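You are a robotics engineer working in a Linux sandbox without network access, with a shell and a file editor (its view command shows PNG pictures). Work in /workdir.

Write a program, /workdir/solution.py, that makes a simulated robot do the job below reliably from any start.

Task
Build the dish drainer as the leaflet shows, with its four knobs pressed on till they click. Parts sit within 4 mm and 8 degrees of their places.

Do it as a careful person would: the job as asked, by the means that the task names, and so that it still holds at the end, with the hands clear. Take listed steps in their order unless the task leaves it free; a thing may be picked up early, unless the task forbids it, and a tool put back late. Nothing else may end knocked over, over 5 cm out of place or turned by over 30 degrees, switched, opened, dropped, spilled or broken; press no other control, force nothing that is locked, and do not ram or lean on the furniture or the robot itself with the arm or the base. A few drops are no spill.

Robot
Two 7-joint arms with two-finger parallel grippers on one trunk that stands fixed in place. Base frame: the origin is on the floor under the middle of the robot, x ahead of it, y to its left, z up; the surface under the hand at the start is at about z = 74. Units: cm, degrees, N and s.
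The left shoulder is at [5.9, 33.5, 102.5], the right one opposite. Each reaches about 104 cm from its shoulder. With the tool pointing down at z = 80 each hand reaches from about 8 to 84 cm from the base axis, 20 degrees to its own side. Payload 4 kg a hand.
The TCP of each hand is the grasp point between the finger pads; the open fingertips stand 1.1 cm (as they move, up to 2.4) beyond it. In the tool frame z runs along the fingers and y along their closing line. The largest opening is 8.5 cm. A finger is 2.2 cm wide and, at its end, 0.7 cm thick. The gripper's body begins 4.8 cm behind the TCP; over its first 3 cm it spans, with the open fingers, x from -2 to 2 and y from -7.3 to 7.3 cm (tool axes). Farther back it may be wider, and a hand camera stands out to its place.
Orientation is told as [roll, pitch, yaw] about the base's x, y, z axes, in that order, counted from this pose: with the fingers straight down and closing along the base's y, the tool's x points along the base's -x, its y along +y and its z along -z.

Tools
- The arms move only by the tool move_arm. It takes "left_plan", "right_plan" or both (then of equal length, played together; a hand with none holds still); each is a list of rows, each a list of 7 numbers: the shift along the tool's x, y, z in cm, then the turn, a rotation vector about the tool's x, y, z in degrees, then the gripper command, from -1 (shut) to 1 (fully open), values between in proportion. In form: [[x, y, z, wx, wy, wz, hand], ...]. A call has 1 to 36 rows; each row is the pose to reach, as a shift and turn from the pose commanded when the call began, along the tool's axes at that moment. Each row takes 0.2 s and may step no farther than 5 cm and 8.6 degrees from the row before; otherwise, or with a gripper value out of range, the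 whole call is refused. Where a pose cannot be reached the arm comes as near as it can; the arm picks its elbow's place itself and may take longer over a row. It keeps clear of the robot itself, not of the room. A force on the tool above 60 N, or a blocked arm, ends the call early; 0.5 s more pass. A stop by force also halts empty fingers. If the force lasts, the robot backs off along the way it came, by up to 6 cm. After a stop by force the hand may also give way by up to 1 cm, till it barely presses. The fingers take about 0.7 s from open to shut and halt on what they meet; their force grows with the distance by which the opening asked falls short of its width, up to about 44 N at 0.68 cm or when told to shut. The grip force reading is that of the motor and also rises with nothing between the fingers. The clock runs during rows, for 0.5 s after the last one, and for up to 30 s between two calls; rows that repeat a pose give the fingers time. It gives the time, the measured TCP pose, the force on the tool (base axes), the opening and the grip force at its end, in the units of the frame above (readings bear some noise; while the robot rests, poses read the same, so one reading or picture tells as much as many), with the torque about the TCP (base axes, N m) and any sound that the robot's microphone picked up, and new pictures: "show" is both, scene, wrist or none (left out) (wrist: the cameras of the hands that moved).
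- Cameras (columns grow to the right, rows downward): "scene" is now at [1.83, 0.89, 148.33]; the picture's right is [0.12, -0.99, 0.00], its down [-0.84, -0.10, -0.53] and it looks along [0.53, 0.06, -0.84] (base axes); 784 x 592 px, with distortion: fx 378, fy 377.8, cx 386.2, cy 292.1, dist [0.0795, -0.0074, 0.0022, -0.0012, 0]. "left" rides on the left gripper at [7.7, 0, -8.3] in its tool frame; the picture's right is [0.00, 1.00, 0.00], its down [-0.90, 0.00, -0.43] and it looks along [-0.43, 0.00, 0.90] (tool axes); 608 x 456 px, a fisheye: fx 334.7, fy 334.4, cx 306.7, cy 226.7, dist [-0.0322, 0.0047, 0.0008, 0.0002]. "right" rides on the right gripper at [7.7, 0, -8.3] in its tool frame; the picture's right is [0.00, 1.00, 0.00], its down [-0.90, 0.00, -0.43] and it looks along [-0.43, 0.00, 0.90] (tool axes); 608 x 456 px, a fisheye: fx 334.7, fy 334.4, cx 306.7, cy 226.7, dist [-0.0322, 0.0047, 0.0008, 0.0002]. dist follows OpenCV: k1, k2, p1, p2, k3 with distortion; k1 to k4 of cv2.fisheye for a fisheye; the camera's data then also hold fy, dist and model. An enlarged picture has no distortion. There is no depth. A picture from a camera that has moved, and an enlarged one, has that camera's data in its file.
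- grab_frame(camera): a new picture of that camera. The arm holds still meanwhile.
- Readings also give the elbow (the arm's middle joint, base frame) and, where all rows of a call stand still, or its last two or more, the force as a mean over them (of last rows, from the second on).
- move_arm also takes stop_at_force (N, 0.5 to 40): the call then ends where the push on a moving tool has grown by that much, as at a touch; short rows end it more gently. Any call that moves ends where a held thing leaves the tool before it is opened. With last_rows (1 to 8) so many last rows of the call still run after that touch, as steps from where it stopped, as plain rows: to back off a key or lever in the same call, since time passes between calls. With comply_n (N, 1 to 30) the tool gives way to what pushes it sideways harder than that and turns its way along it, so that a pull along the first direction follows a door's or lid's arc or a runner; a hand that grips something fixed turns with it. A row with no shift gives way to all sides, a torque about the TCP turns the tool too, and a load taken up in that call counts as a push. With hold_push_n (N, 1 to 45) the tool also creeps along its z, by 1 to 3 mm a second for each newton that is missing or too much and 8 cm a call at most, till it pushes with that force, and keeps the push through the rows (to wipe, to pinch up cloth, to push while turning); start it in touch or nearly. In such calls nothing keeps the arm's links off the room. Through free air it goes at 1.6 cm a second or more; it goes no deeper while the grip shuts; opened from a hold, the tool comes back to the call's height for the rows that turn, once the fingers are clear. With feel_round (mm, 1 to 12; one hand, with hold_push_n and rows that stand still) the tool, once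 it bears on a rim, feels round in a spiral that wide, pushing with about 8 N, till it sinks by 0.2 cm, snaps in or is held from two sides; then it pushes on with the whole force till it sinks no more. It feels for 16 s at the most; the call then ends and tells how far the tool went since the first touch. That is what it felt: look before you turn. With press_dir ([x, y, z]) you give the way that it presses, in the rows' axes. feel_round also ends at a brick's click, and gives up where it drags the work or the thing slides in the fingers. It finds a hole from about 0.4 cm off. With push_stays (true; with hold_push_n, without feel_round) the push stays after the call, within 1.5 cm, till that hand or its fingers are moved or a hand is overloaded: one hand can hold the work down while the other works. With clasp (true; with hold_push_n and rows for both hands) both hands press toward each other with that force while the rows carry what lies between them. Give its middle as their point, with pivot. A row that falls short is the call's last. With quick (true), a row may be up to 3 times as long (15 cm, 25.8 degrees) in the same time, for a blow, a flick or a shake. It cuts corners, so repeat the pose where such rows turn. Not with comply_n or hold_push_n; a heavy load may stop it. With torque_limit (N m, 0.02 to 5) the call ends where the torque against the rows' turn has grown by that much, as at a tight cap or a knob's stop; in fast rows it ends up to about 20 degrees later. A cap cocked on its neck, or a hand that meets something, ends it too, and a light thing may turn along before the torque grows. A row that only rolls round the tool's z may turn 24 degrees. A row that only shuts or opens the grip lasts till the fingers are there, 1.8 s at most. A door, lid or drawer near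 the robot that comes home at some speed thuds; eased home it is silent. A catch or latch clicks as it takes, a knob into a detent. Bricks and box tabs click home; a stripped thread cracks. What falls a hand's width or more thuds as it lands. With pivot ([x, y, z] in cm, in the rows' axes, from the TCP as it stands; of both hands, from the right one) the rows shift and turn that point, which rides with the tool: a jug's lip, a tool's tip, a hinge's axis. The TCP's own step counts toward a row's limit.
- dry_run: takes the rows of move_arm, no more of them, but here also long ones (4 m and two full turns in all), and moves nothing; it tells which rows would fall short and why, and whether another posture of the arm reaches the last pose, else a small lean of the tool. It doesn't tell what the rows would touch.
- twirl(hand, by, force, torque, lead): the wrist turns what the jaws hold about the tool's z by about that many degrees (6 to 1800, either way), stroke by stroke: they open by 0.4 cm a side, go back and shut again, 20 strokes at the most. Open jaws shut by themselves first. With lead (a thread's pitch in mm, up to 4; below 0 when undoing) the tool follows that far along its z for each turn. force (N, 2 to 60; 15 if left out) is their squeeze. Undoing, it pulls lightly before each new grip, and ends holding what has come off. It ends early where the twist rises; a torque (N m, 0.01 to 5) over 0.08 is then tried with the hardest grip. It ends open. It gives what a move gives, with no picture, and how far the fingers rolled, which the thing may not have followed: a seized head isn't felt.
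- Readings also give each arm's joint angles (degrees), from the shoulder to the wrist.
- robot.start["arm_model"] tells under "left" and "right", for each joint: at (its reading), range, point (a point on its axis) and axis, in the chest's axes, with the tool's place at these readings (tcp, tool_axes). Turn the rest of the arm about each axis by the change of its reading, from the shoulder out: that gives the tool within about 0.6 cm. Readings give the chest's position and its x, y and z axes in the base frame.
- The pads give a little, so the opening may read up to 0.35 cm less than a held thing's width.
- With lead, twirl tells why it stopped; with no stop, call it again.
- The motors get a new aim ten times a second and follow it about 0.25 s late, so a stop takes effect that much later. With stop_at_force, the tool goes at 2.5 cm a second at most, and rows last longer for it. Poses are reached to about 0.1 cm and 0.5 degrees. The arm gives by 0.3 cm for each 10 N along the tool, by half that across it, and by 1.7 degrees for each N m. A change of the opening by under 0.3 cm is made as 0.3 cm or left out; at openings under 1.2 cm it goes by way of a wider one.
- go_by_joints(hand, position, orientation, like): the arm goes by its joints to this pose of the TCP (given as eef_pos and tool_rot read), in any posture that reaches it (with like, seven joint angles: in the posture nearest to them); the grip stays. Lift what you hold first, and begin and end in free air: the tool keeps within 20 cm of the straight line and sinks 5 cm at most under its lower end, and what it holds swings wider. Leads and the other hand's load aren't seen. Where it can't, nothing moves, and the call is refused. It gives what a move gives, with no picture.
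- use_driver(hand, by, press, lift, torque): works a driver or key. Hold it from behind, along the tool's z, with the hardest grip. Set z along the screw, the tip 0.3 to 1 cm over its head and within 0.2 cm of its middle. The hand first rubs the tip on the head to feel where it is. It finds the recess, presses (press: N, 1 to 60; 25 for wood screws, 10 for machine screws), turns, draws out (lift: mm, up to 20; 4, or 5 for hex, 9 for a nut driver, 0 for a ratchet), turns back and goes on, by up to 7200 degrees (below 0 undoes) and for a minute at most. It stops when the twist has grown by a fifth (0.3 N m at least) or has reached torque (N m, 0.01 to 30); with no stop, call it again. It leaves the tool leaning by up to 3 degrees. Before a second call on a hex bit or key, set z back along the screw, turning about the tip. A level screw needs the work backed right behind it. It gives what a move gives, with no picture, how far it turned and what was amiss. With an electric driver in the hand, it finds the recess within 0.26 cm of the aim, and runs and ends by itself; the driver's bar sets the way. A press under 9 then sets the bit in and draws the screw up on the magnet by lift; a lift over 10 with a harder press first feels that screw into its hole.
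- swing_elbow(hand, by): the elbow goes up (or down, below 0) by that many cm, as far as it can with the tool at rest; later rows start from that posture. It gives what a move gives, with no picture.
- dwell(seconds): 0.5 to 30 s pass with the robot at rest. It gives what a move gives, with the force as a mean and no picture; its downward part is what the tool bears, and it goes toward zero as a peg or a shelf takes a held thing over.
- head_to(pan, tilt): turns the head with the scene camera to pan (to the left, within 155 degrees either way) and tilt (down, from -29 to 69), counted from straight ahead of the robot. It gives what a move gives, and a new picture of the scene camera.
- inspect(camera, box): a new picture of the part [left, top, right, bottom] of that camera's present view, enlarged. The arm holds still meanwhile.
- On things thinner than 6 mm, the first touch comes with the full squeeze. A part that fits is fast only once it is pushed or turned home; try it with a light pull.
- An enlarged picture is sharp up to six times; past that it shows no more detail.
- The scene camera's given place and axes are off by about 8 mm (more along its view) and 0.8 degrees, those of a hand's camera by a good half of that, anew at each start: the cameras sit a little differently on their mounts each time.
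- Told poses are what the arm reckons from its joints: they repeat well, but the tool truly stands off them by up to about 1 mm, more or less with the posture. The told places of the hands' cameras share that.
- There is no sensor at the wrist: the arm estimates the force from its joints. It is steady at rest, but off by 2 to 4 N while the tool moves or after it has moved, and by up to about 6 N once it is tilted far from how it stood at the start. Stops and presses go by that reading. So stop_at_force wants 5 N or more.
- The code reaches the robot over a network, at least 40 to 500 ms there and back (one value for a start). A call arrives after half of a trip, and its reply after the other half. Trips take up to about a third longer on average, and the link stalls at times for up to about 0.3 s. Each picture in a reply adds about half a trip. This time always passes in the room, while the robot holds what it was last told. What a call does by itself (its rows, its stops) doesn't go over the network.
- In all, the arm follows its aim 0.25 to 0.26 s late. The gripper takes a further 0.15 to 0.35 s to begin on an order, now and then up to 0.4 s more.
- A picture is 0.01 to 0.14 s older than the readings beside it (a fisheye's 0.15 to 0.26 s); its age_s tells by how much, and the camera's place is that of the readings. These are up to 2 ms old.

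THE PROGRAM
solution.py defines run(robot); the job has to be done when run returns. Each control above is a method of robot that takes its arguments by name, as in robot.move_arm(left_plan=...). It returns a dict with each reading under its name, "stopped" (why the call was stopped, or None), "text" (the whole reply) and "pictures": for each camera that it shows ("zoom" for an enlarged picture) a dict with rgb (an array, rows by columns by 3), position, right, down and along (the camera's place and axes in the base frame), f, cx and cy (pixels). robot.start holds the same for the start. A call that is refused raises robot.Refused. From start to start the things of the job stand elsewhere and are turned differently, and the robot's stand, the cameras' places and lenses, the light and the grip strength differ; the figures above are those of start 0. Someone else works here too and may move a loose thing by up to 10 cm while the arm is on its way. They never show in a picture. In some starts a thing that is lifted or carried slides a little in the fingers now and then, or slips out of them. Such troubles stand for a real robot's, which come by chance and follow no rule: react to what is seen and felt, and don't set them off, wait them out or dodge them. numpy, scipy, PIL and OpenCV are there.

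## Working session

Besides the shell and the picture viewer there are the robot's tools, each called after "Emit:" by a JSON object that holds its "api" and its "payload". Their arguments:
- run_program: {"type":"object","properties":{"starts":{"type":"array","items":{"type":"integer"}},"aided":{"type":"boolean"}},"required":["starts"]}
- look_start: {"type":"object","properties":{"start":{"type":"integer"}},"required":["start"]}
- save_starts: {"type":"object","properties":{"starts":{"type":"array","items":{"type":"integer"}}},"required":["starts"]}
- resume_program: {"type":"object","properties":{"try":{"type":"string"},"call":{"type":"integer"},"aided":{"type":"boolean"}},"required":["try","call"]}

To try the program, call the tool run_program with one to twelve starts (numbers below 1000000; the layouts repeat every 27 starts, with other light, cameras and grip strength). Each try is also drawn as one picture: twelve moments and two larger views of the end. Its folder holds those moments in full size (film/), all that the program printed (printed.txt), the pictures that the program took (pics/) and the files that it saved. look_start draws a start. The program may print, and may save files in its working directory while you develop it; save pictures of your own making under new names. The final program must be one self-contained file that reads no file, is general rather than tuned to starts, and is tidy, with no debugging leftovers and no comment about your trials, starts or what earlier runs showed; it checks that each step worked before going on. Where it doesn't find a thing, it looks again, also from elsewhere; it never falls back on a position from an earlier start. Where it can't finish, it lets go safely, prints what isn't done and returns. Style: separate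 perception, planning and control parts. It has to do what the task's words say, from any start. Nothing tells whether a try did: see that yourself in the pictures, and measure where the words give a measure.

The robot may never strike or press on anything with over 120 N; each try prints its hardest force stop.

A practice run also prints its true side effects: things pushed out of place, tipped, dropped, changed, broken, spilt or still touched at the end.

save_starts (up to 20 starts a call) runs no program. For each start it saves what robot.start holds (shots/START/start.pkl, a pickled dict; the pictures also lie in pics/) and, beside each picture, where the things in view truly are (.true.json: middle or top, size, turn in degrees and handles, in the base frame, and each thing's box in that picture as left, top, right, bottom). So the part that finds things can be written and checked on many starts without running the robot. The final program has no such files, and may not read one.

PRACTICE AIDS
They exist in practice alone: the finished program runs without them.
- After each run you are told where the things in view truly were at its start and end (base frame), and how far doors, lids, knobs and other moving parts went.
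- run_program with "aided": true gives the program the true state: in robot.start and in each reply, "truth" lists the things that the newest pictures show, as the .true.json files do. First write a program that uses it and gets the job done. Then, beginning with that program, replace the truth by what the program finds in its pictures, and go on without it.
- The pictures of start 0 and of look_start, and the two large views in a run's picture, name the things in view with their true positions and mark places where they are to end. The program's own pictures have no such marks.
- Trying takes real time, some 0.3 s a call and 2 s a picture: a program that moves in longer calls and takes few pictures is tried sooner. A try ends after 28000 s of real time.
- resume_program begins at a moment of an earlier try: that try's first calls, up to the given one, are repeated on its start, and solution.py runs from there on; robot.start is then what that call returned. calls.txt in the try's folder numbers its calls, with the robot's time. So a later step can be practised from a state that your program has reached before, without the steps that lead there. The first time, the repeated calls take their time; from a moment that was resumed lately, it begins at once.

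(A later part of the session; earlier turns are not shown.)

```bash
            raise Mishap("the hand did not get through")

    def park(self, but=None, solids=None):
        for arm in self.arms.values():
            if arm is not but and not arm.is_at(arm.parking, 2, 5):
                self.travel(arm, arm.parking, solids=solids)
E
cat > src/75_looking.py <<'E'
# ======================================================================================
# Control: looking
# ======================================================================================

# The support above which a part is taken to be where it was fitted.
CONVINCING = {HOOP: 0.5, CUP: 0.5, POST: 0.4, RAIL: 0.45, KNOB: 0.5}


class Lookout:
    """Points the cameras, and keeps the scene up to date."""
    MIDDLE, REACH = (52.0, 2.0), (38.0, 66.0)  # the part of the table that is searched

    def __init__(self, rig, scene):
        self.rig, self.scene = rig, scene
        self.first_map = None
        self.phantoms = []  # sightings on which the fingers shut in vain

    @property
    def head(self):
        return self.rig.cameras["scene"]

    @property
    def middle(self):
        return np.array([*self.MIDDLE, self.scene.level])

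    def overview(self):
        return self.head.look(self.middle + np.array([(-1, -1, 0), (-1, 1, 0), (1, 0, 0)]) * (*self.REACH, 0), 0)

    def map_of(self, view):
        return TopView(view, self.middle + 1.5 * Z, self.REACH, 0.25)

    # -- At the start

    def find_board(self):
        """Finds the board with the head's camera, whose told pose is a few cm off."""
        for aside in (0, 25, -25, 45, -45):
            middle = self.middle + aside * Y
            view = self.head.look(middle, 32)
            pose = sight_board(view, frame(middle), Solids(), (30, 20), range(0, 360, 3))
            if pose is not None:
                heading = np.degrees(np.arctan2(pose[1, 0], pose[0, 0]))
                middle = view.on_level(pose[:3, 3] - view.eye, self.scene.level)
                self.scene.board = Body(BOARD, frame(middle, rotation(heading * Z)))
                return
        raise Stuck("the board is not in sight")

    def calibrate_head(self):
        view = self.head.look(self.scene.board.skin, 4)
        found = calibrate([view], self.scene.board.pose, Solids(), 0, 0, (0.8, 0.8, 1.5))
        if found is None:
            raise Stuck("the head's camera does not make out the board")
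        self.head.correction = self.head.correction @ found[0]
        self.head.white = self.head.white + shades_of_board(view, self.scene.board.pose)

    def calibrate_hand(self, arm):
        """Finds how a hand's camera sits on its mount from views of the board, and gives the board's pose."""
        camera, board = self.rig.cameras[arm.side], self.scene.board
        solids = self.scene.obstacles() + Solids.box(frame(self.middle), (200, 200, 27))
        choices = [[pose for pose, strain in viewpoints(arm.reach, camera.mount, board.middle, distance)
                    if strain < 0.7 and angle(pose[:3, 2], -Z) < 30 and has_room(solids, [pose], WIDE_OPEN, 2.0)]
                   for distance in (36, 28)]
        visited, views = [arm.parking], []
        for count in (5, 3):
            for i in range(count):
                visited.append(max(choices[i % 2] or choices[0],
                                   key=lambda pose: min(difference(pose, other)[1] for other in visited)))
            for pose in sorted(visited[-count:], key=lambda p: -arm.reach.outward * arm.reach.attitude(p)[1]):
                with contextlib.suppress(Mishap):
                    self.rig.travel(arm, pose, solids=solids)
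                    views.append(camera.look(board.skin, 2))
            found = len(views) >= 4 and calibrate(views, board.pose, Solids(), (2, 2, 0.4), 2, 0.5)
            if found:
                camera.correction = found[0]
                camera.white = np.median([shades_of_board(view, found[1]) for view in views], axis=0)
                self.rig.park(solids=solids)
                return found[1]
        raise Stuck(f"the {arm.side} hand's camera does not make out the board")

    def calibrate_cameras(self):
        scene = self.scene
        self.find_board()
        self.calibrate_head()
        scene.leaflet = find_leaflet(self.overview(), self.middle + 20 * X, (20, 30))
        first, second = (self.calibrate_hand(arm) for arm in self.rig.arms.values())
        halfway = rotation(rotation_vector(second[:3, :3] @ first[:3, :3].T) / 2)
        scene.board.pose = frame((first[:3, 3] + second[:3, 3]) / 2, halfway @ first[:3, :3])
        scene.table.pose[2, 3] = scene.board.pose[2, 3]
        self.calibrate_head()

    def take_stock(self):
        """Finds the leaflet, the trays with what they hold, and the green parts."""
        scene, view = self.scene, self.overview()
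        scene.seats = seats_on(scene.board)
        scene.leaflet = find_leaflet(view, self.middle + 20 * X, (20, 30))
        for tray in filter(None, (find_tray(shape, view, self.middle, self.REACH) for shape in (HOOP_TRAY, POST_TRAY))):
            near = self.head.look(tray.skin, 4)
            tray.pose = refine(tray.shape, tray.pose, [near], scene.solids(), (0.2, 0.2, 0), (0, 0, 0.5)).pose
            scene.trays.append(tray)
            scene.rests += rests_on(tray)
        scene.parts = [Part(rest.shape, rest.pose, rest, examined=True) for rest in scene.rests]
        self.first_map = self.map_of(view)
        for shape in (CUP, KNOB):
            self.note_green_parts(shape, self.first_map)
        scene.bare_spots = bare_spots(self.first_map, scene)

    def note_green_parts(self, shape, top):
        """Adds the missing cups or knobs that a map shows to the scene, as seen from afar."""
        scene = self.scene
        for spot in likely_spots(shape, top, unexplained(shape, top, scene), None, scene.missing(shape)):
            view = self.head.look(spot, shape.radius + 4)
            best = locate(shape, RESTING[shape], [view], spot, 1 + shape.radius, scene.floor(spot), scene.solids())[0]
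            if best.support > 0.25:
                scene.parts.append(Part(shape, best.pose))

    # -- One part

    def look_closely(self, point, size, drawback, solids):
        """A hand's picture of what lies round a point, from the free direction with the least drawback."""
        around = point + np.vstack([0 * Z, 0.5 * min(size, 5) * ring(1, 1)[::4]]) + 0.5 * Z
        obstacles, choices = self.scene.obstacles(), []
        for arm, distance in itertools.product(self.rig.arms.values(), (17 + size, 25 + size)):
            mount = self.rig.cameras[arm.side].mount
            for pose, strain in viewpoints(arm.reach, mount, point, distance):
                eye = (pose @ mount)[:3, 3]
                choices.append((strain + drawback(unit(eye - point)) + 4 * solids.hide(eye, around).mean()
                                + distance / 12 + np.dot(difference(arm.pose, pose), (0.01, 0.002)), arm, pose))
        for _, arm, pose in sorted(choices, key=lambda choice: choice[0]):
            if has_room(obstacles, [pose], WIDE_OPEN, 1.5) and pose[2, 3] > point[2] + 7:
                with contextlib.suppress(Mishap):
                    self.rig.park(but=arm)
                    self.rig.travel(arm, pose, WIDE_OPEN)
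                    return self.rig.cameras[arm.side].look(point, size + 1)
        raise Mishap("no hand can look there")

    def sight(self, shape, spot, reach, solids, keep=None):
        """The best sighting of a part near a spot from two close views, or None if it does not convince."""
        size = shape.radius + min(reach, 5)
        views = [self.look_closely(spot, size, lambda way: angle(way, Z) / 40, solids), self.head.look(spot, size + 1)]
        sightings = []
        for ups in (RESTING[shape], LEANING[shape]):
            sightings += locate(shape, ups, views, spot, reach, self.scene.floor(spot), solids, keep)
            sightings = [s for s in sightings if all(shape.gap(s.pose, p.pose) > 1 for p in self.phantoms if p.shape is shape)]
            sightings.sort(key=lambda sighting: -sighting.evidence)
            if sightings and sightings[0].support > CONVINCING[shape] + 0.2:
                break
        if not sightings or sightings[0].support < CONVINCING[shape] - 0.15:
            return None
        pose = sightings[0].pose
        first = unit(views[0].eye - spot)

        def drawback(way):
            from_end = min(angle(way, pose[:3, 2]), angle(way, -pose[:3, 2])) if shape in ROUND else 0
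            return abs(angle(way, first) - 45) / 20 + max(from_end - 45, 0) / 10

        views.append(self.look_closely(moved(pose, shape.middle), shape.radius + 2, drawback, solids))
        best = max((refine(shape, pose, views, solids, 0.3, 4) for sighting in sightings[:3]
                    for pose in either_way(shape, sighting.pose)), key=lambda sighting: sighting.evidence)
        if best.support < CONVINCING[shape]:
            return None
        rested = come_to_rest(shape, best.pose, self.scene)
        return best if rested is None else refine(shape, rested, views, solids, (0.1, 0.1, 0), (0, 0, 2))

    def examine(self, part):
        """Measures a part from near by; one that is not there is struck from the scene."""
        sighting = self.sight(part.shape, part.middle, 3, self.scene.solids(part))
        if sighting:
            self.scene.settle(part, sighting.pose)
        else:
            self.scene.parts.remove(part)

    def confirm(self, part, views, shifts, turns):
        """Corrects a part's pose from pictures, and tells whether they show it there."""
        sighting = refine(part.shape, part.pose, views, self.scene.solids(part), shifts, turns)
        if sighting.support >= CONVINCING[part.shape]:
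            self.scene.settle(part, sighting.pose)
        return sighting.support >= CONVINCING[part.shape]

    def find(self, shape, near):
        """Searches for a missing part: with the head's camera, and then with the hands' all over the table."""
        scene = self.scene
        self.rig.park()
        tried = []

        def search_map(top, earlier):
            marked = unexplained(shape, top, scene, earlier)
            for spot in likely_spots(shape, top, marked, near, 6 if earlier else 2):
                if all(np.linalg.norm(spot - other) > 3 for other in tried):
                    tried.append(spot)
                    with contextlib.suppress(Mishap):
                        sighting = self.sight(shape, spot, shape.radius + 1, scene.solids())
                        if sighting:
                            scene.parts.append(Part(shape, sighting.pose))
                            scene.settle(scene.parts[-1], sighting.pose)
                            return True
            return False

        if search_map(self.map_of(self.overview()), self.first_map):
            return
        points = [scene.board.middle + (x, y, 0) for x in (-10, 10) for y in (0, -18, 18, -40, 40)]
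        if near is not None:
            points = sorted([np.array([*near[:2], scene.level + 2])] + points, key=lambda p: np.linalg.norm(p - near))
        for point in points:
            with contextlib.suppress(Mishap):
                view = self.look_closely(point, 16, lambda way: angle(way, Z) / 20, scene.solids())
                if search_map(self.map_of(view), None):
                    return
        raise Stuck(f"a {shape.name} is nowhere to be seen")

    # -- Keeping track

    def follow_board(self):
        """Corrects the poses of the board and of what is built on it."""
        board, solids = self.scene.board, self.scene.solids(self.scene.board)
        view = self.head.look(board.skin, 2)
        view.doubt = 0
        sighting = refine(BOARD, board.pose, [view], solids, (0.2, 0.2, 0), (0, 0, 0.5))
        if sighting.support < 0.5:
            self.rig.park()
            view = self.head.look(board.skin, 12)
            rough = search(BOARD, turned_about(board.pose, range(-45, 46, 2)), view, 12, 1)[0]
            sighting = refine(BOARD, rough, [view], Solids(), (0.3, 0.3, 0), (0, 0, 1))
        if sighting.support >= 0.5:
            self.scene.move_board(sighting.pose)

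    def follow_cups(self):
        """Loose cups may have been moved, and they are tall enough to be in the hands' way."""
        loose = [cup for cup in self.scene.of_shape(CUP) if not cup.place]
        for cup in loose:
            view = self.head.look(cup.skin, 2)
            sighting = Sighting.of(CUP, cup.pose, [view], self.scene.solids(cup))
            if sighting.seen > 0.3 and refine(CUP, cup.pose, [view], self.scene.solids(cup), 0.2, 1).support < 0.4:
                self.scene.parts.remove(cup)
        if self.scene.missing(CUP):
            self.note_green_parts(CUP, self.map_of(self.overview()))

    def review(self, near=None):
        """Checks the parts round a point, or all built-in ones; those that do not show are to be examined."""
        scene = self.scene
        self.rig.park()
        self.follow_board()
        of_board = [camera.look(scene.board.skin + 5 * Z, 6) for camera in self.rig.cameras.values()]
        for part in scene.parts:
            if part.place in scene.seats if near is None else np.linalg.norm((part.skin - near)[:, :2], axis=1).min() < 14:
                views = of_board if part.place in scene.seats else [self.head.look(part.skin, 2)]
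                examined = part.examined
                part.examined = self.confirm(part, views, 0.15, 1.0) and examined
E
cat > src/80_handling.py <<'E'
# ======================================================================================
# Control: handling the parts
# ======================================================================================

class Carry:
    """One hand takes a part and sets it down in a place."""
    TRIES = 4

    def __init__(self, leg, rig, lookout, planner):
        self.leg, self.rig, self.lookout, self.planner = leg, rig, lookout, planner
        self.scene, self.part, self.grip = rig.scene, leg.part, leg.grip
        self.arm, self.camera = rig.arms[leg.side], rig.cameras[leg.side]
        self.held = inverse(leg.grip.tool)  # the part's pose in the tool frame

    def run(self):
        part, leg = self.part, self.leg
        part.pose = leg.pick.pose
        self.rig.park(but=self.arm)
        self.rehearse()
        self.approach()
        origin = part.place or Place(part.shape, self.scene.table, inverse(self.scene.table.pose) @ part.pose)
        pick = dataclasses.replace(leg.pick, pose=part.pose)
        self.take(origin)
        try:
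            self.deliver(leg.place, leg.put)
        except Slipped:
            raise
        except Mishap:
            self.shun(leg.put, 6)
            self.give_up(origin, pick)
            raise

    def shun(self, hold, cost):
        self.planner.shunned.append((self.arm.side, hold.pose @ self.grip.tool, cost))

    def track(self):
        self.part.pose = self.arm.pose @ self.held

    def tool_for(self, pose):
        return pose @ inverse(self.held)

    def rehearse(self):
        """Asks the robot whether the arm reaches both ends of the carry."""
        arm = self.arm
        for hold in (self.leg.pick, self.leg.put):
            tool = self.tool_for(hold.pose)
            path = crossing(arm.reach, arm.pose, arm.elbow, tool @ shift(0, 0, -APPROACH), tool[2, 3] + 10, 0)
            if not arm.can_follow(path[::-1 - len(path) // 30][::-1] + [tool, raised(tool, 3)]):
                self.shun(hold, np.inf)
                raise Mishap("the arm does not reach there")

    def look_at_part(self, shifts, turns):
        """Measures the part from the hand, and gives up the carry if it is not where it was."""
        part, before = self.part, self.part.pose
        views = [self.camera.look(part.skin, 2), self.lookout.head.look(part.skin, 2)]
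        views[0].doubt = 0.01
        if not self.lookout.confirm(part, views, shifts, turns) or part.shape.gap(part.pose, before) > 0.8:
            part.examined = False
            raise Mishap(f"the {part.shape.name} is not where it was")

    def approach(self):
        """Brings the open fingers round the part."""
        arm, part = self.arm, self.part
        try:
            self.rig.travel(arm, self.tool_for(part.pose) @ shift(0, 0, -APPROACH), self.leg.pick.opening)
        except Mishap:
            self.shun(self.leg.pick, 6)
            raise
        self.look_at_part((0.25, 0.25, 0.04), (0.3, 0.3, 1.0))
        tool = self.tool_for(part.pose)
        try:
            arm.go(tool @ shift(0, 0, 1.5 - APPROACH))
            arm.go(tool, step=0.5, stop_at_force=10)
            if not arm.is_at(tool, 0.35):
                self.shun(self.leg.pick, 4)
                part.examined = False
                raise Mishap("the fingers met something on their way")
            if not part.place:
                self.look_at_part((0.15, 0.15, 0.04), 0.3)
        except Mishap:
            self.back_off()
            raise

    def back_off(self):
        self.arm.go(self.arm.pose @ shift(0, 0, -APPROACH))

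    def take(self, origin):
        """Shuts the fingers on the part and lifts it out."""
        arm, part, pick = self.arm, self.part, self.leg.pick
        start = arm.pose
        arm.set_fingers(0)
        if -0.35 < arm.width - self.grip.width < 0.25:
            arm.held_width, part.place = arm.width, None
            self.held[[0, 2], 3] = (inverse(arm.pose) @ part.pose)[[0, 2], 3]
            lifted = arm.go(frame(pick.way_out * (origin.depth + 2.5)) @ start, step=0.5, stop_at_force=14)
            if lifted:
                return self.track()
            arm.go(start, step=0.5, stop_at_force=8)
        elif arm.width < 0.3:
            self.lookout.phantoms.append(Body(part.shape, part.pose))
        arm.set_fingers(pick.opening)
        self.back_off()
        self.shun(pick, 4)
        part.examined = False
        raise Mishap(f"the {part.shape.name} could not be taken")

    def measure_in_hand(self, place):
        """Measures how the part sits in the hand, and gives the poses of the holder and of the posts below."""
        arm, part = self.arm, self.part
        posts = [self.scene.occupant(pin) for pin in place.pins]
        bodies = [part, place.holder, *posts] if place.depth else [part]
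        pivot = frame(moved(part.pose, self.grip.anchor), arm.pose[:3, :3])
        guesses = [Guess(part.shape, part.pose, (0.2, 0.03, 0.35), 2.5 if part.shape is HOOP else (0.4, 2, 0.4), pivot)]
        guesses += [Guess(body.shape, body.pose, (0.12, 0.12, 0.04), (0, 0, 0.2)) for body in bodies[1:2]]
        guesses += [Guess(POST, post.pose, (0.1, 0.1, 0.04), (1, 1, 0)) for post in posts]
        points = np.vstack([part.skin, raised(place.pose, -2)[:3, 3]])
        views = [camera.look(points, 3) for camera in self.rig.cameras.values()]
        views[list(self.rig.cameras).index(arm.side)].doubt = 0.01
        sightings = measure(guesses, views, self.scene.solids(*bodies))
        if sightings[0].support < CONVINCING[part.shape]:
            guesses[0] = Guess(part.shape, part.pose, (0.6, 0.05, 0.6), (4 if part.shape is HOOP else 0.5, 10, 1), pivot)
            sightings = measure(guesses, views, self.scene.solids(*bodies))
        if sightings[0].support >= CONVINCING[part.shape] - 0.1:
            self.held = inverse(arm.pose) @ sightings[0].pose
            self.track()
        return [sighting.pose for sighting in sightings[1:]] or [place.holder.pose]

    def deliver(self, place, hold):
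        """Carries the part to a place, puts it in and lets go."""
        arm, spin = self.arm, inverse(place.pose) @ hold.pose
        hover = frame(hold.way_out * (place.depth + HOVER)) @ hold.pose
        self.rig.travel(arm, self.tool_for(hover), part=self.part)
        for attempt in range(self.TRIES):
            self.track()
            holder, *posts = self.measure_in_hand(place)
            aside = frame(rotation(120 * attempt * Z) @ X * (0.12 if attempt > 1 else 0))
            if self.insert(place, aside @ holder @ place.offset @ spin, [aside @ post for post in posts]):
                return self.let_go(hold)
            arm.go(self.tool_for(hover), step=1.0)
        raise Mishap(f"the {self.part.shape.name} does not go in")

    def insert(self, place, seated, posts):
        """Lowers the part till it bears, feeling for the hole if need be, and tells whether it is home."""
        arm, shape = self.arm, self.part.shape

        def short():
            self.track()
            return self.part.middle[2] - moved(seated, shape.middle)[2]

        way = [self.tool_for(pose) for pose in way_in(shape, seated, place.depth, posts)]
        arm.heard_click = False
        arm.go(way[0], step=1.0)
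        arm.go(*way[1:], step=0.25, stop_at_force=8)
        if short() > 0.65 * place.depth > 0 and shape is not RAIL:
            arm.press_down(10, feel_round=4)
        if shape is KNOB and posts and short() < 0.9:
            for force in (12, 30):
                arm.press_down(force)
            self.part.clicked = arm.heard_click
            return True
        if 0.3 < short() < 0.65 * place.depth:
            arm.press_down(12, comply_n=2)
        return short() < (0.35 if place.depth else 0.8)

    def let_go(self, hold):
        """Opens the fingers, backs off and checks where the part has come to stand."""
        self.track()
        part = self.part
        self.arm.set_fingers(hold.opening)
        self.back_off()
        views = [self.camera.look(part.skin, 2), self.lookout.head.look(part.skin, 2)]
        part.examined = self.lookout.confirm(part, views, 0.2, 1.5)
        rested = None if part.place else come_to_rest(part.shape, part.pose, self.scene)
        part.pose = part.pose if rested is None else rested

    def give_up(self, origin, pick):
        """Takes the part back to where it came from, or else lowers it till it bears and lets it go."""
        self.track()
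        try:
            self.deliver(origin, pick)
        except Slipped:
            raise
        except Mishap:
            self.arm.go(raised(self.arm.pose, self.scene.level - self.part.skin[:, 2].min()), step=0.5, stop_at_force=8)
            self.let_go(pick)


def press_home(knob, rig, planner):
    """Presses a knob that sits on its pin down with the shut fingers."""
    top = moved(knob.pose, KNOB_HEIGHT * Z) + (fingertip_reach(0) + 1.5) * Z
    tools = np.array([tool_pose(top, 0 * X, heading) for heading in range(0, 360, 15)])
    choices = [(cost, side, tool) for side in rig.arms for cost, tool in zip(planner.effort(side, tools), tools)
               if np.isfinite(cost) and has_room(rig.scene.obstacles(), [tool], 0)]
    if not choices:
        raise Stuck("no hand reaches a knob from above")
    _, side, tool = min(choices, key=lambda choice: choice[0])
    arm = rig.arms[side]
    rig.park(but=arm)
    rig.travel(arm, raised(tool, 2), 0)
    arm.heard_click = False
    arm.go(tool)
    arm.go(raised(tool, -2.2), step=0.25, stop_at_force=8)
    for force in (20, 38):
        arm.press_down(force)
    top_height = arm.pose[2, 3] - fingertip_reach(0)
    arm.go(raised(tool, 4))
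    knob.clicked = arm.heard_click or abs(top_height - moved(knob.place.pose, KNOB_HEIGHT * Z)[2]) < 0.2
    knob.examined = knob.clicked
E
cat > src/90_job.py <<'E'
# ======================================================================================
# Control: the job
# ======================================================================================

class Job:
    """Follows the leaflet step by step, and puts right what goes wrong on the way."""
    TABLE_HEIGHT = 74.0  # roughly; it is measured with the board
    MOST_ACTIONS = 110

    def __init__(self, robot):
        self.scene = Scene(self.TABLE_HEIGHT)
        self.rig = Rig(robot, self.scene)
        self.lookout = Lookout(self.rig, self.scene)
        self.planner = Planner(self.scene, {side: arm.reach for side, arm in self.rig.arms.items()})
        self.lost_near = {}    # for a shape, where a part of it was last known to be
        self.freeing = None    # the part for which others are being moved away
        self.cleared = set()   # the steps before which the knobs have been given room

    def survey(self):
        self.rig.open_the_view()
        self.lookout.calibrate_cameras()
        self.lookout.take_stock()

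    def build(self):
        for _ in range(self.MOST_ACTIONS):
            with contextlib.suppress(Mishap):
                if self.advance():
                    return
        raise Stuck("too much has gone wrong")

    def advance(self):
        """Does the next thing that is due, and tells whether the drainer is finished."""
        scene = self.scene
        unfinished = scene.unfinished()
        doubtful = [part for part in scene.parts if part.place in scene.seats and not part.examined]
        if doubtful:
            return self.examine(doubtful[0])
        if not unfinished:
            self.lookout.review()
            return not scene.unfinished() and all(part.examined for part in scene.parts)
        shape = unfinished[0].shape
        seats = [seat for seat in unfinished if seat.shape is shape]
        unpressed = [scene.occupant(seat) for seat in seats if scene.occupant(seat)]
        if unpressed:
            return press_home(unpressed[0], self.rig, self.planner)
        self.lookout.follow_cups()
        if scene.missing(shape):
            return self.lookout.find(shape, self.lost_near.get(shape))
        self.lookout.follow_board()
        if shape in (POST, RAIL) and shape not in self.cleared:
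            return self.free_knobs(shape)
        parts = [part for part in scene.of_shape(shape) if part.place not in scene.seats]
        leg = None if self.freeing else self.planner.next_leg(parts, seats)
        if leg:
            return self.carry(leg)
        return self.make_room(parts, seats)

    def examine(self, part):
        self.lost_near[part.shape] = part.middle
        self.lookout.examine(part)

    def carry(self, leg):
        """Carries out a leg, once its part has been seen from near by."""
        if not leg.part.examined:
            return self.examine(leg.part)
        carry = Carry(leg, self.rig, self.lookout, self.planner)
        try:
            carry.run()
        except Slipped:
            carry.track()
            self.scene.parts.remove(leg.part)
            self.lost_near[leg.part.shape] = leg.part.middle
            carry.withdraw()
            self.lookout.review(leg.part.middle)

    def free_knobs(self, shape):
        """Moves a knob away that the drainer's frame would put out of reach."""
        board = self.scene.board
        for knob in self.scene.of_shape(KNOB):
            if board.solids.distance(knob.skin, 9).min() < 6:
                if not knob.examined:
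                    return self.examine(knob)
                leg = self.planner.hemmed_in(knob) and self.planner.aside(knob, board.skin, 8)
                if leg:
                    return self.carry(leg)
        self.cleared.add(shape)

    def make_room(self, parts, seats):
        """No part can go to its seat as things lie: looks at them again, or moves what is in the way."""
        scene, planner = self.scene, self.planner
        unseen = [part for part in parts if not part.examined]
        if unseen:
            return self.examine(unseen[0])
        raise Stuck(f"no hand can bring a {seats[0].shape.name} to its place")

    def finish(self, trouble):
        """Leaves the hands empty and clear, and tells what is not done."""
        with contextlib.suppress(Mishap):
            self.rig.park()
        undone = collections.Counter(seat.shape.name for seat in self.scene.unfinished())
        if trouble:
            listed = ", ".join(f"{count} x {name}" for name, count in undone.items()) or "the whole drainer"
            print(f"Stopped because {trouble}. Not done: {listed}.")
        else:
            print("The drainer is built, and its four knobs have clicked.")


def run(robot):
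    job, trouble = Job(robot), None
    try:
        job.survey()
        job.build()
    except (Stuck, Mishap, robot.Refused) as error:
        trouble = error
    job.finish(trouble)
E
python - <<'E'
s=open('/workdir/src/00_head.py').read()
s=s.replace("import copy\n","import collections\nimport contextlib\nimport copy\nimport dataclasses\n")
open('/workdir/src/00_head.py','w').write(s)
s=open('/workdir/src/25_scene.py').read()
s=s.replace('''    def occupant(self, place):''','''    def settle(self, part, pose):
        """Notes a part's measured pose, and the place that it is in, if any."""
        def holds(place):
            distance, degrees = place.miss(pose)
            return distance < (0.9 if place.shape is KNOB else 0.6) and degrees < 8

        free = [place for place in self.seats + self.rests
                if place.shape is part.shape and self.occupant(place) in (None, part)]
        part.pose, part.place, part.examined = pose, next(filter(holds, free), None), True

    def move_board(self, pose):
        motion = pose @ inverse(self.board.pose)
        for body in [self.board] + [part for part in self.parts if part.place in self.seats]:
            body.pose = motion @ body.pose

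    def occupant(self, place):''')
open('/workdir/src/25_scene.py','w').write(s)
s=open('/workdir/src/80_handling.py').read()
s=s.replace('''    def take(self, origin):''','''    def withdraw(self):
        """Takes the hand away from a part that has slipped out of it."""
        self.arm.set_fingers(self.leg.pick.opening)
        self.arm.go(self.arm.reach.leaned_into_reach(raised(self.arm.pose, 12)), step=2.0)

    def take(self, origin):''')
open('/workdir/src/80_handling.py','w').write(s)
E
cat > dev/hooks.py <<'E'
# ---- DEV ONLY: logging, truth comparison, state dumps, injected drops
import pickle,time,builtins,os,traceback,json
CFG=dict(save_views=True,drops=None,state=None,stop_after=None)
#CFG
np.set_printoptions(precision=2,suppress=True,linewidth=200)
def log(*a):
    with open('out.txt','a') as f: builtins.print(f'{TAP.n:4d} {time.time()-TAP.t0:5.0f}',' '*TAP.depth,*a,file=f)
SHAPES={s.name:s for s in (TABLE,BOARD,HOOP_TRAY,POST_TRAY,LEAFLET,HOOP,CUP,POST,RAIL,KNOB)}
class Pk(pickle.Pickler):
    def persistent_id(s,o):
        if isinstance(o,Shape): return ('shape',o.name)
        if isinstance(o,Tap): return ('tap',)
        if isinstance(o,type) and globals().get(o.__name__) is o: return ('cls',o.__name__)
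class Upk(pickle.Unpickler):
    def persistent_load(s,p): return SHAPES[p[1]] if p[0]=='shape' else TAP if p[0]=='tap' else globals()[p[1]]
class Tap:
    def __init__(s,robot): s.r=robot; s.start=robot.start; s.Refused=robot.Refused; s.n=0; s.t0=time.time(); s.depth=0; s.truth=[]; s.pic=None; s.carry=None
    def __getattr__(s,name):
        f=getattr(s.r,name)
        def g(**kw):
            r=f(**kw); s.n+=1
            if r.get('truth'): s.truth=r['truth']
            if name=='inspect': s.pic=r['pictures']['zoom']
            ex=[l[:170] for l in r['text'].split('\n') if not l.startswith(('left_','right_','time','chest','head','truth'))]
            if name!='inspect' and (r.get('stopped') or 'short' in r['text'] or r.get('heard') or 'hold_push_n' in kw):
                sd='left' if 'left_plan' in kw else 'right'; log('  >',name,{k:v for k,v in kw.items() if 'plan' not in k and k!='press_dir'},r.get(sd+'_eef_pos'),r.get(sd+'_wrist_force'),ex)
            return r
        return g
NAMES={'hoop':'plate hoop','cup':'cutlery cup','post':'corner post','rail':'side rail','knob':'post knob','board':'drip board'}
def sp(shape,pose):
    m=moved(pose,shape.middle); s=f"{shape.name} {m} tilt {angle(pose[:3,2],Z):.1f}"
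    T=[t for t in TAP.truth if t['name']==NAMES.get(shape.name)]
    if T:
        t=min(T,key=lambda t:np.linalg.norm(m-t['centre'])); s+=f" [err {m-t['centre']} t{t['tilt']}]"
    return s
def fmt(o):
    if isinstance(o,Body): return sp(o.shape,o.pose)+(' placed' if getattr(o,'place',None) else '')
    if isinstance(o,Sighting): return f"S({o.pose[:3,3]} up {o.pose[2,:3]} sup {o.support:.2f} ev {o.evidence:.0f} seen {o.seen:.1f})"
    if isinstance(o,Leg): return f"Leg({fmt(o.part)} {o.side} grip {GRIPS[o.part.shape].index(o.grip)} tilt {angle((o.pick.pose@o.grip.tool)[:3,2],-Z):.0f}/{angle((o.put.pose@o.grip.tool)[:3,2],-Z):.0f} -> {o.put.pose[:3,3]} d{o.place.depth} cost {o.cost:.1f})"
    if isinstance(o,Shape): return o.name
    if isinstance(o,(list,tuple)) and o and isinstance(o[0],Sighting): return ' '.join(map(fmt,o[:3]))
    if isinstance(o,(bool,np.bool_,float,str)) or (isinstance(o,np.ndarray) and o.size==3): return str(o)
    return ''
def trace(owner,name,before=True,after=None):
    f=getattr(owner,name) if owner else globals()[name]
    def g(*a,**k):
        if before: log(name,*filter(None,map(fmt,a)))
        TAP.depth+=1
        try: r=f(*a,**k)
        except Exception as e:
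            TAP.depth-=1
            if not getattr(e,'logged',0): log(name,'!!',type(e).__name__,e); e.logged=1
            raise
        TAP.depth-=1
        t=after(r,*a) if after else fmt(r)
        if t: log(name,'=',t)
        return r
    setattr(owner,name,g) if owner else globals().__setitem__(name,g)
def dump(name,o):
    os.makedirs('d',exist_ok=True)
    with open(f'd/{name}.pkl','wb') as f: Pk(f).dump(o)
_look=Camera.look
def look(s,points,margin):
    v=_look(s,points,margin); v.n=TAP.n; v.cam=s.name
    if CFG['save_views']:
        os.makedirs('d',exist_ok=True); cv2.imwrite(f'd/v{TAP.n}.jpg',TAP.pic['rgb'][...,::-1],[1,95])
        dump(f'v{TAP.n}',dict(pic={k:x for k,x in TAP.pic.items() if k!='rgb'},pose=v.pose,S=v.robot_solids,white=s.white,cam=s.name,truth=TAP.truth,parts=[(p.shape,p.pose) for p in JOB.scene.parts]))
    return v
Camera.look=look
_measure=measure; LAST=[]
def measure(g,v,s):
    r=_measure(g,v,s); LAST[:]=[(q,x) for q,x in zip(g,r)]; return r
def last(): return ' | '.join(f"{q.shape.name} {q.value*q.spread} sup {x.support:.2f} seen {x.seen:.1f}" for q,x in LAST)
for o,n in ((Lookout,'find'),(Lookout,'sight'),(Lookout,'review'),(Job,'carry'),(Carry,'give_up'),(None,'press_home'),(Job,'make_room')): trace(o,n)
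trace(None,'locate',False,lambda r,*a:f"{a[0].name} {len(a[1])} views {[v.n for v in a[2]]} {fmt(r)}")
trace(Lookout,'examine',True,lambda r,s,p:fmt(p) if p in s.scene.parts else 'gone')
trace(Lookout,'confirm',False,lambda r,s,p,*a:f"{r} {fmt(p)} {last()}")
trace(Carry,'measure_in_hand',False,lambda r,s,p:f"{fmt(s.part)} {last()}")
trace(Carry,'insert',False,lambda r,s,p,seated,posts:f"{r} off {s.part.middle-moved(seated,s.part.shape.middle)} click {s.part.clicked}")
trace(Carry,'take',False,lambda r,s,o:f"width {s.arm.width}")
trace(Job,'advance',False,lambda r,*a:'')
trace(Lookout,'take_stock',False,lambda r,s:'\n   '.join(fmt(b) for b in [s.scene.board,s.scene.leaflet,*s.scene.trays,*s.scene.of_shape(CUP),*s.scene.of_shape(KNOB)] if b)+f' bare {len(s.scene.bare_spots)}')
_adv=Job.advance
def advance(s):
    fm=s.lookout.first_map; s.lookout.first_map=None; dump(f's{TAP.n}',s); s.lookout.first_map=fm
    if not os.path.exists('d/map.pkl'): dump('map',fm)
    if CFG['stop_after'] and CFG['stop_after'](s): raise Stuck('dev stop')
    return _adv(s)
Job.advance=advance
_init=Job.__init__
def init(s,robot):
    global JOB; JOB=s
    if not CFG['state']: return _init(s,robot)
    run_,n=CFG['state']; s.__dict__=Upk(open(f'/workdir/runs/{run_}/d/s{n}.pkl','rb')).load().__dict__; TAP.n=n
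    s.lookout.first_map=Upk(open(f'/workdir/runs/{run_}/d/map.pkl','rb')).load(); s.survey=lambda:None
Job.__init__=init
_run=run
def run(robot):
    global TAP; TAP=Tap(robot)
    try: _run(TAP)
    except Exception: log(traceback.format_exc()); builtins.print('CRASH',traceback.format_exc()[-300:])
    log('END',[(s.shape.name,np.round(s.miss(JOB.scene.occupant(s).pose),1).tolist()) for s in JOB.scene.seats if JOB.scene.occupant(s) and s.miss(JOB.scene.occupant(s).pose)[0]>.25])
    builtins.print('calls',TAP.n,'secs',round(time.time()-TAP.t0))
E
cat > dev/build.sh <<'E'
#!/bin/bash
# build.sh [final | dev "python lines to set CFG"]
cd /workdir
python - "$@" <<'P'
import sys,glob
s='\n\n'.join(open(f).read().rstrip('\n')+'\n' for f in sorted(glob.glob('src/*.py')))
if sys.argv[1]!='final': s+='\n\n'+open('dev/hooks.py').read().replace('#CFG\n',(sys.argv[2] if len(sys.argv)>2 else '')+'\n')
open('solution.py','w').write(s); compile(s,'solution.py','exec')
P
python -m pyflakes solution.py 2>/dev/null | head
E
chmod +x dev/build.sh; sed -i 's/s.survey=lambda:None/Job.survey=lambda s:None/' dev/hooks.py; dev/build.sh dev; python -c "import solution"; wc -l solution.py
```

```text
2367 solution.py
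```

```bash
cd /workdir && ls && wc -l src/*.py && cat dev/build.sh
```

```text
dev
pics
runs
shots
solution.py
src
start0
    23 src/00_head.py
   159 src/10_geometry.py
   229 src/20_models.py
   139 src/25_scene.py
   343 src/30_vision.py
   157 src/40_finding.py
   141 src/50_motion.py
   303 src/55_grips.py
   172 src/70_rig.py
   246 src/75_looking.py
   213 src/80_handling.py
   115 src/90_job.py
  2240 total
#!/bin/bash
# build.sh [final | dev "python lines to set CFG"]
cd /workdir
python - "$@" <<'P'
import sys,glob
s='\n\n'.join(open(f).read().rstrip('\n')+'\n' for f in sorted(glob.glob('src/*.py')))
if sys.argv[1]!='final': s+='\n\n'+open('dev/hooks.py').read().replace('#CFG\n',(sys.argv[2] if len(sys.argv)>2 else '')+'\n')
open('solution.py','w').write(s); compile(s,'solution.py','exec')
P
python -m pyflakes solution.py 2>/dev/null | head
```

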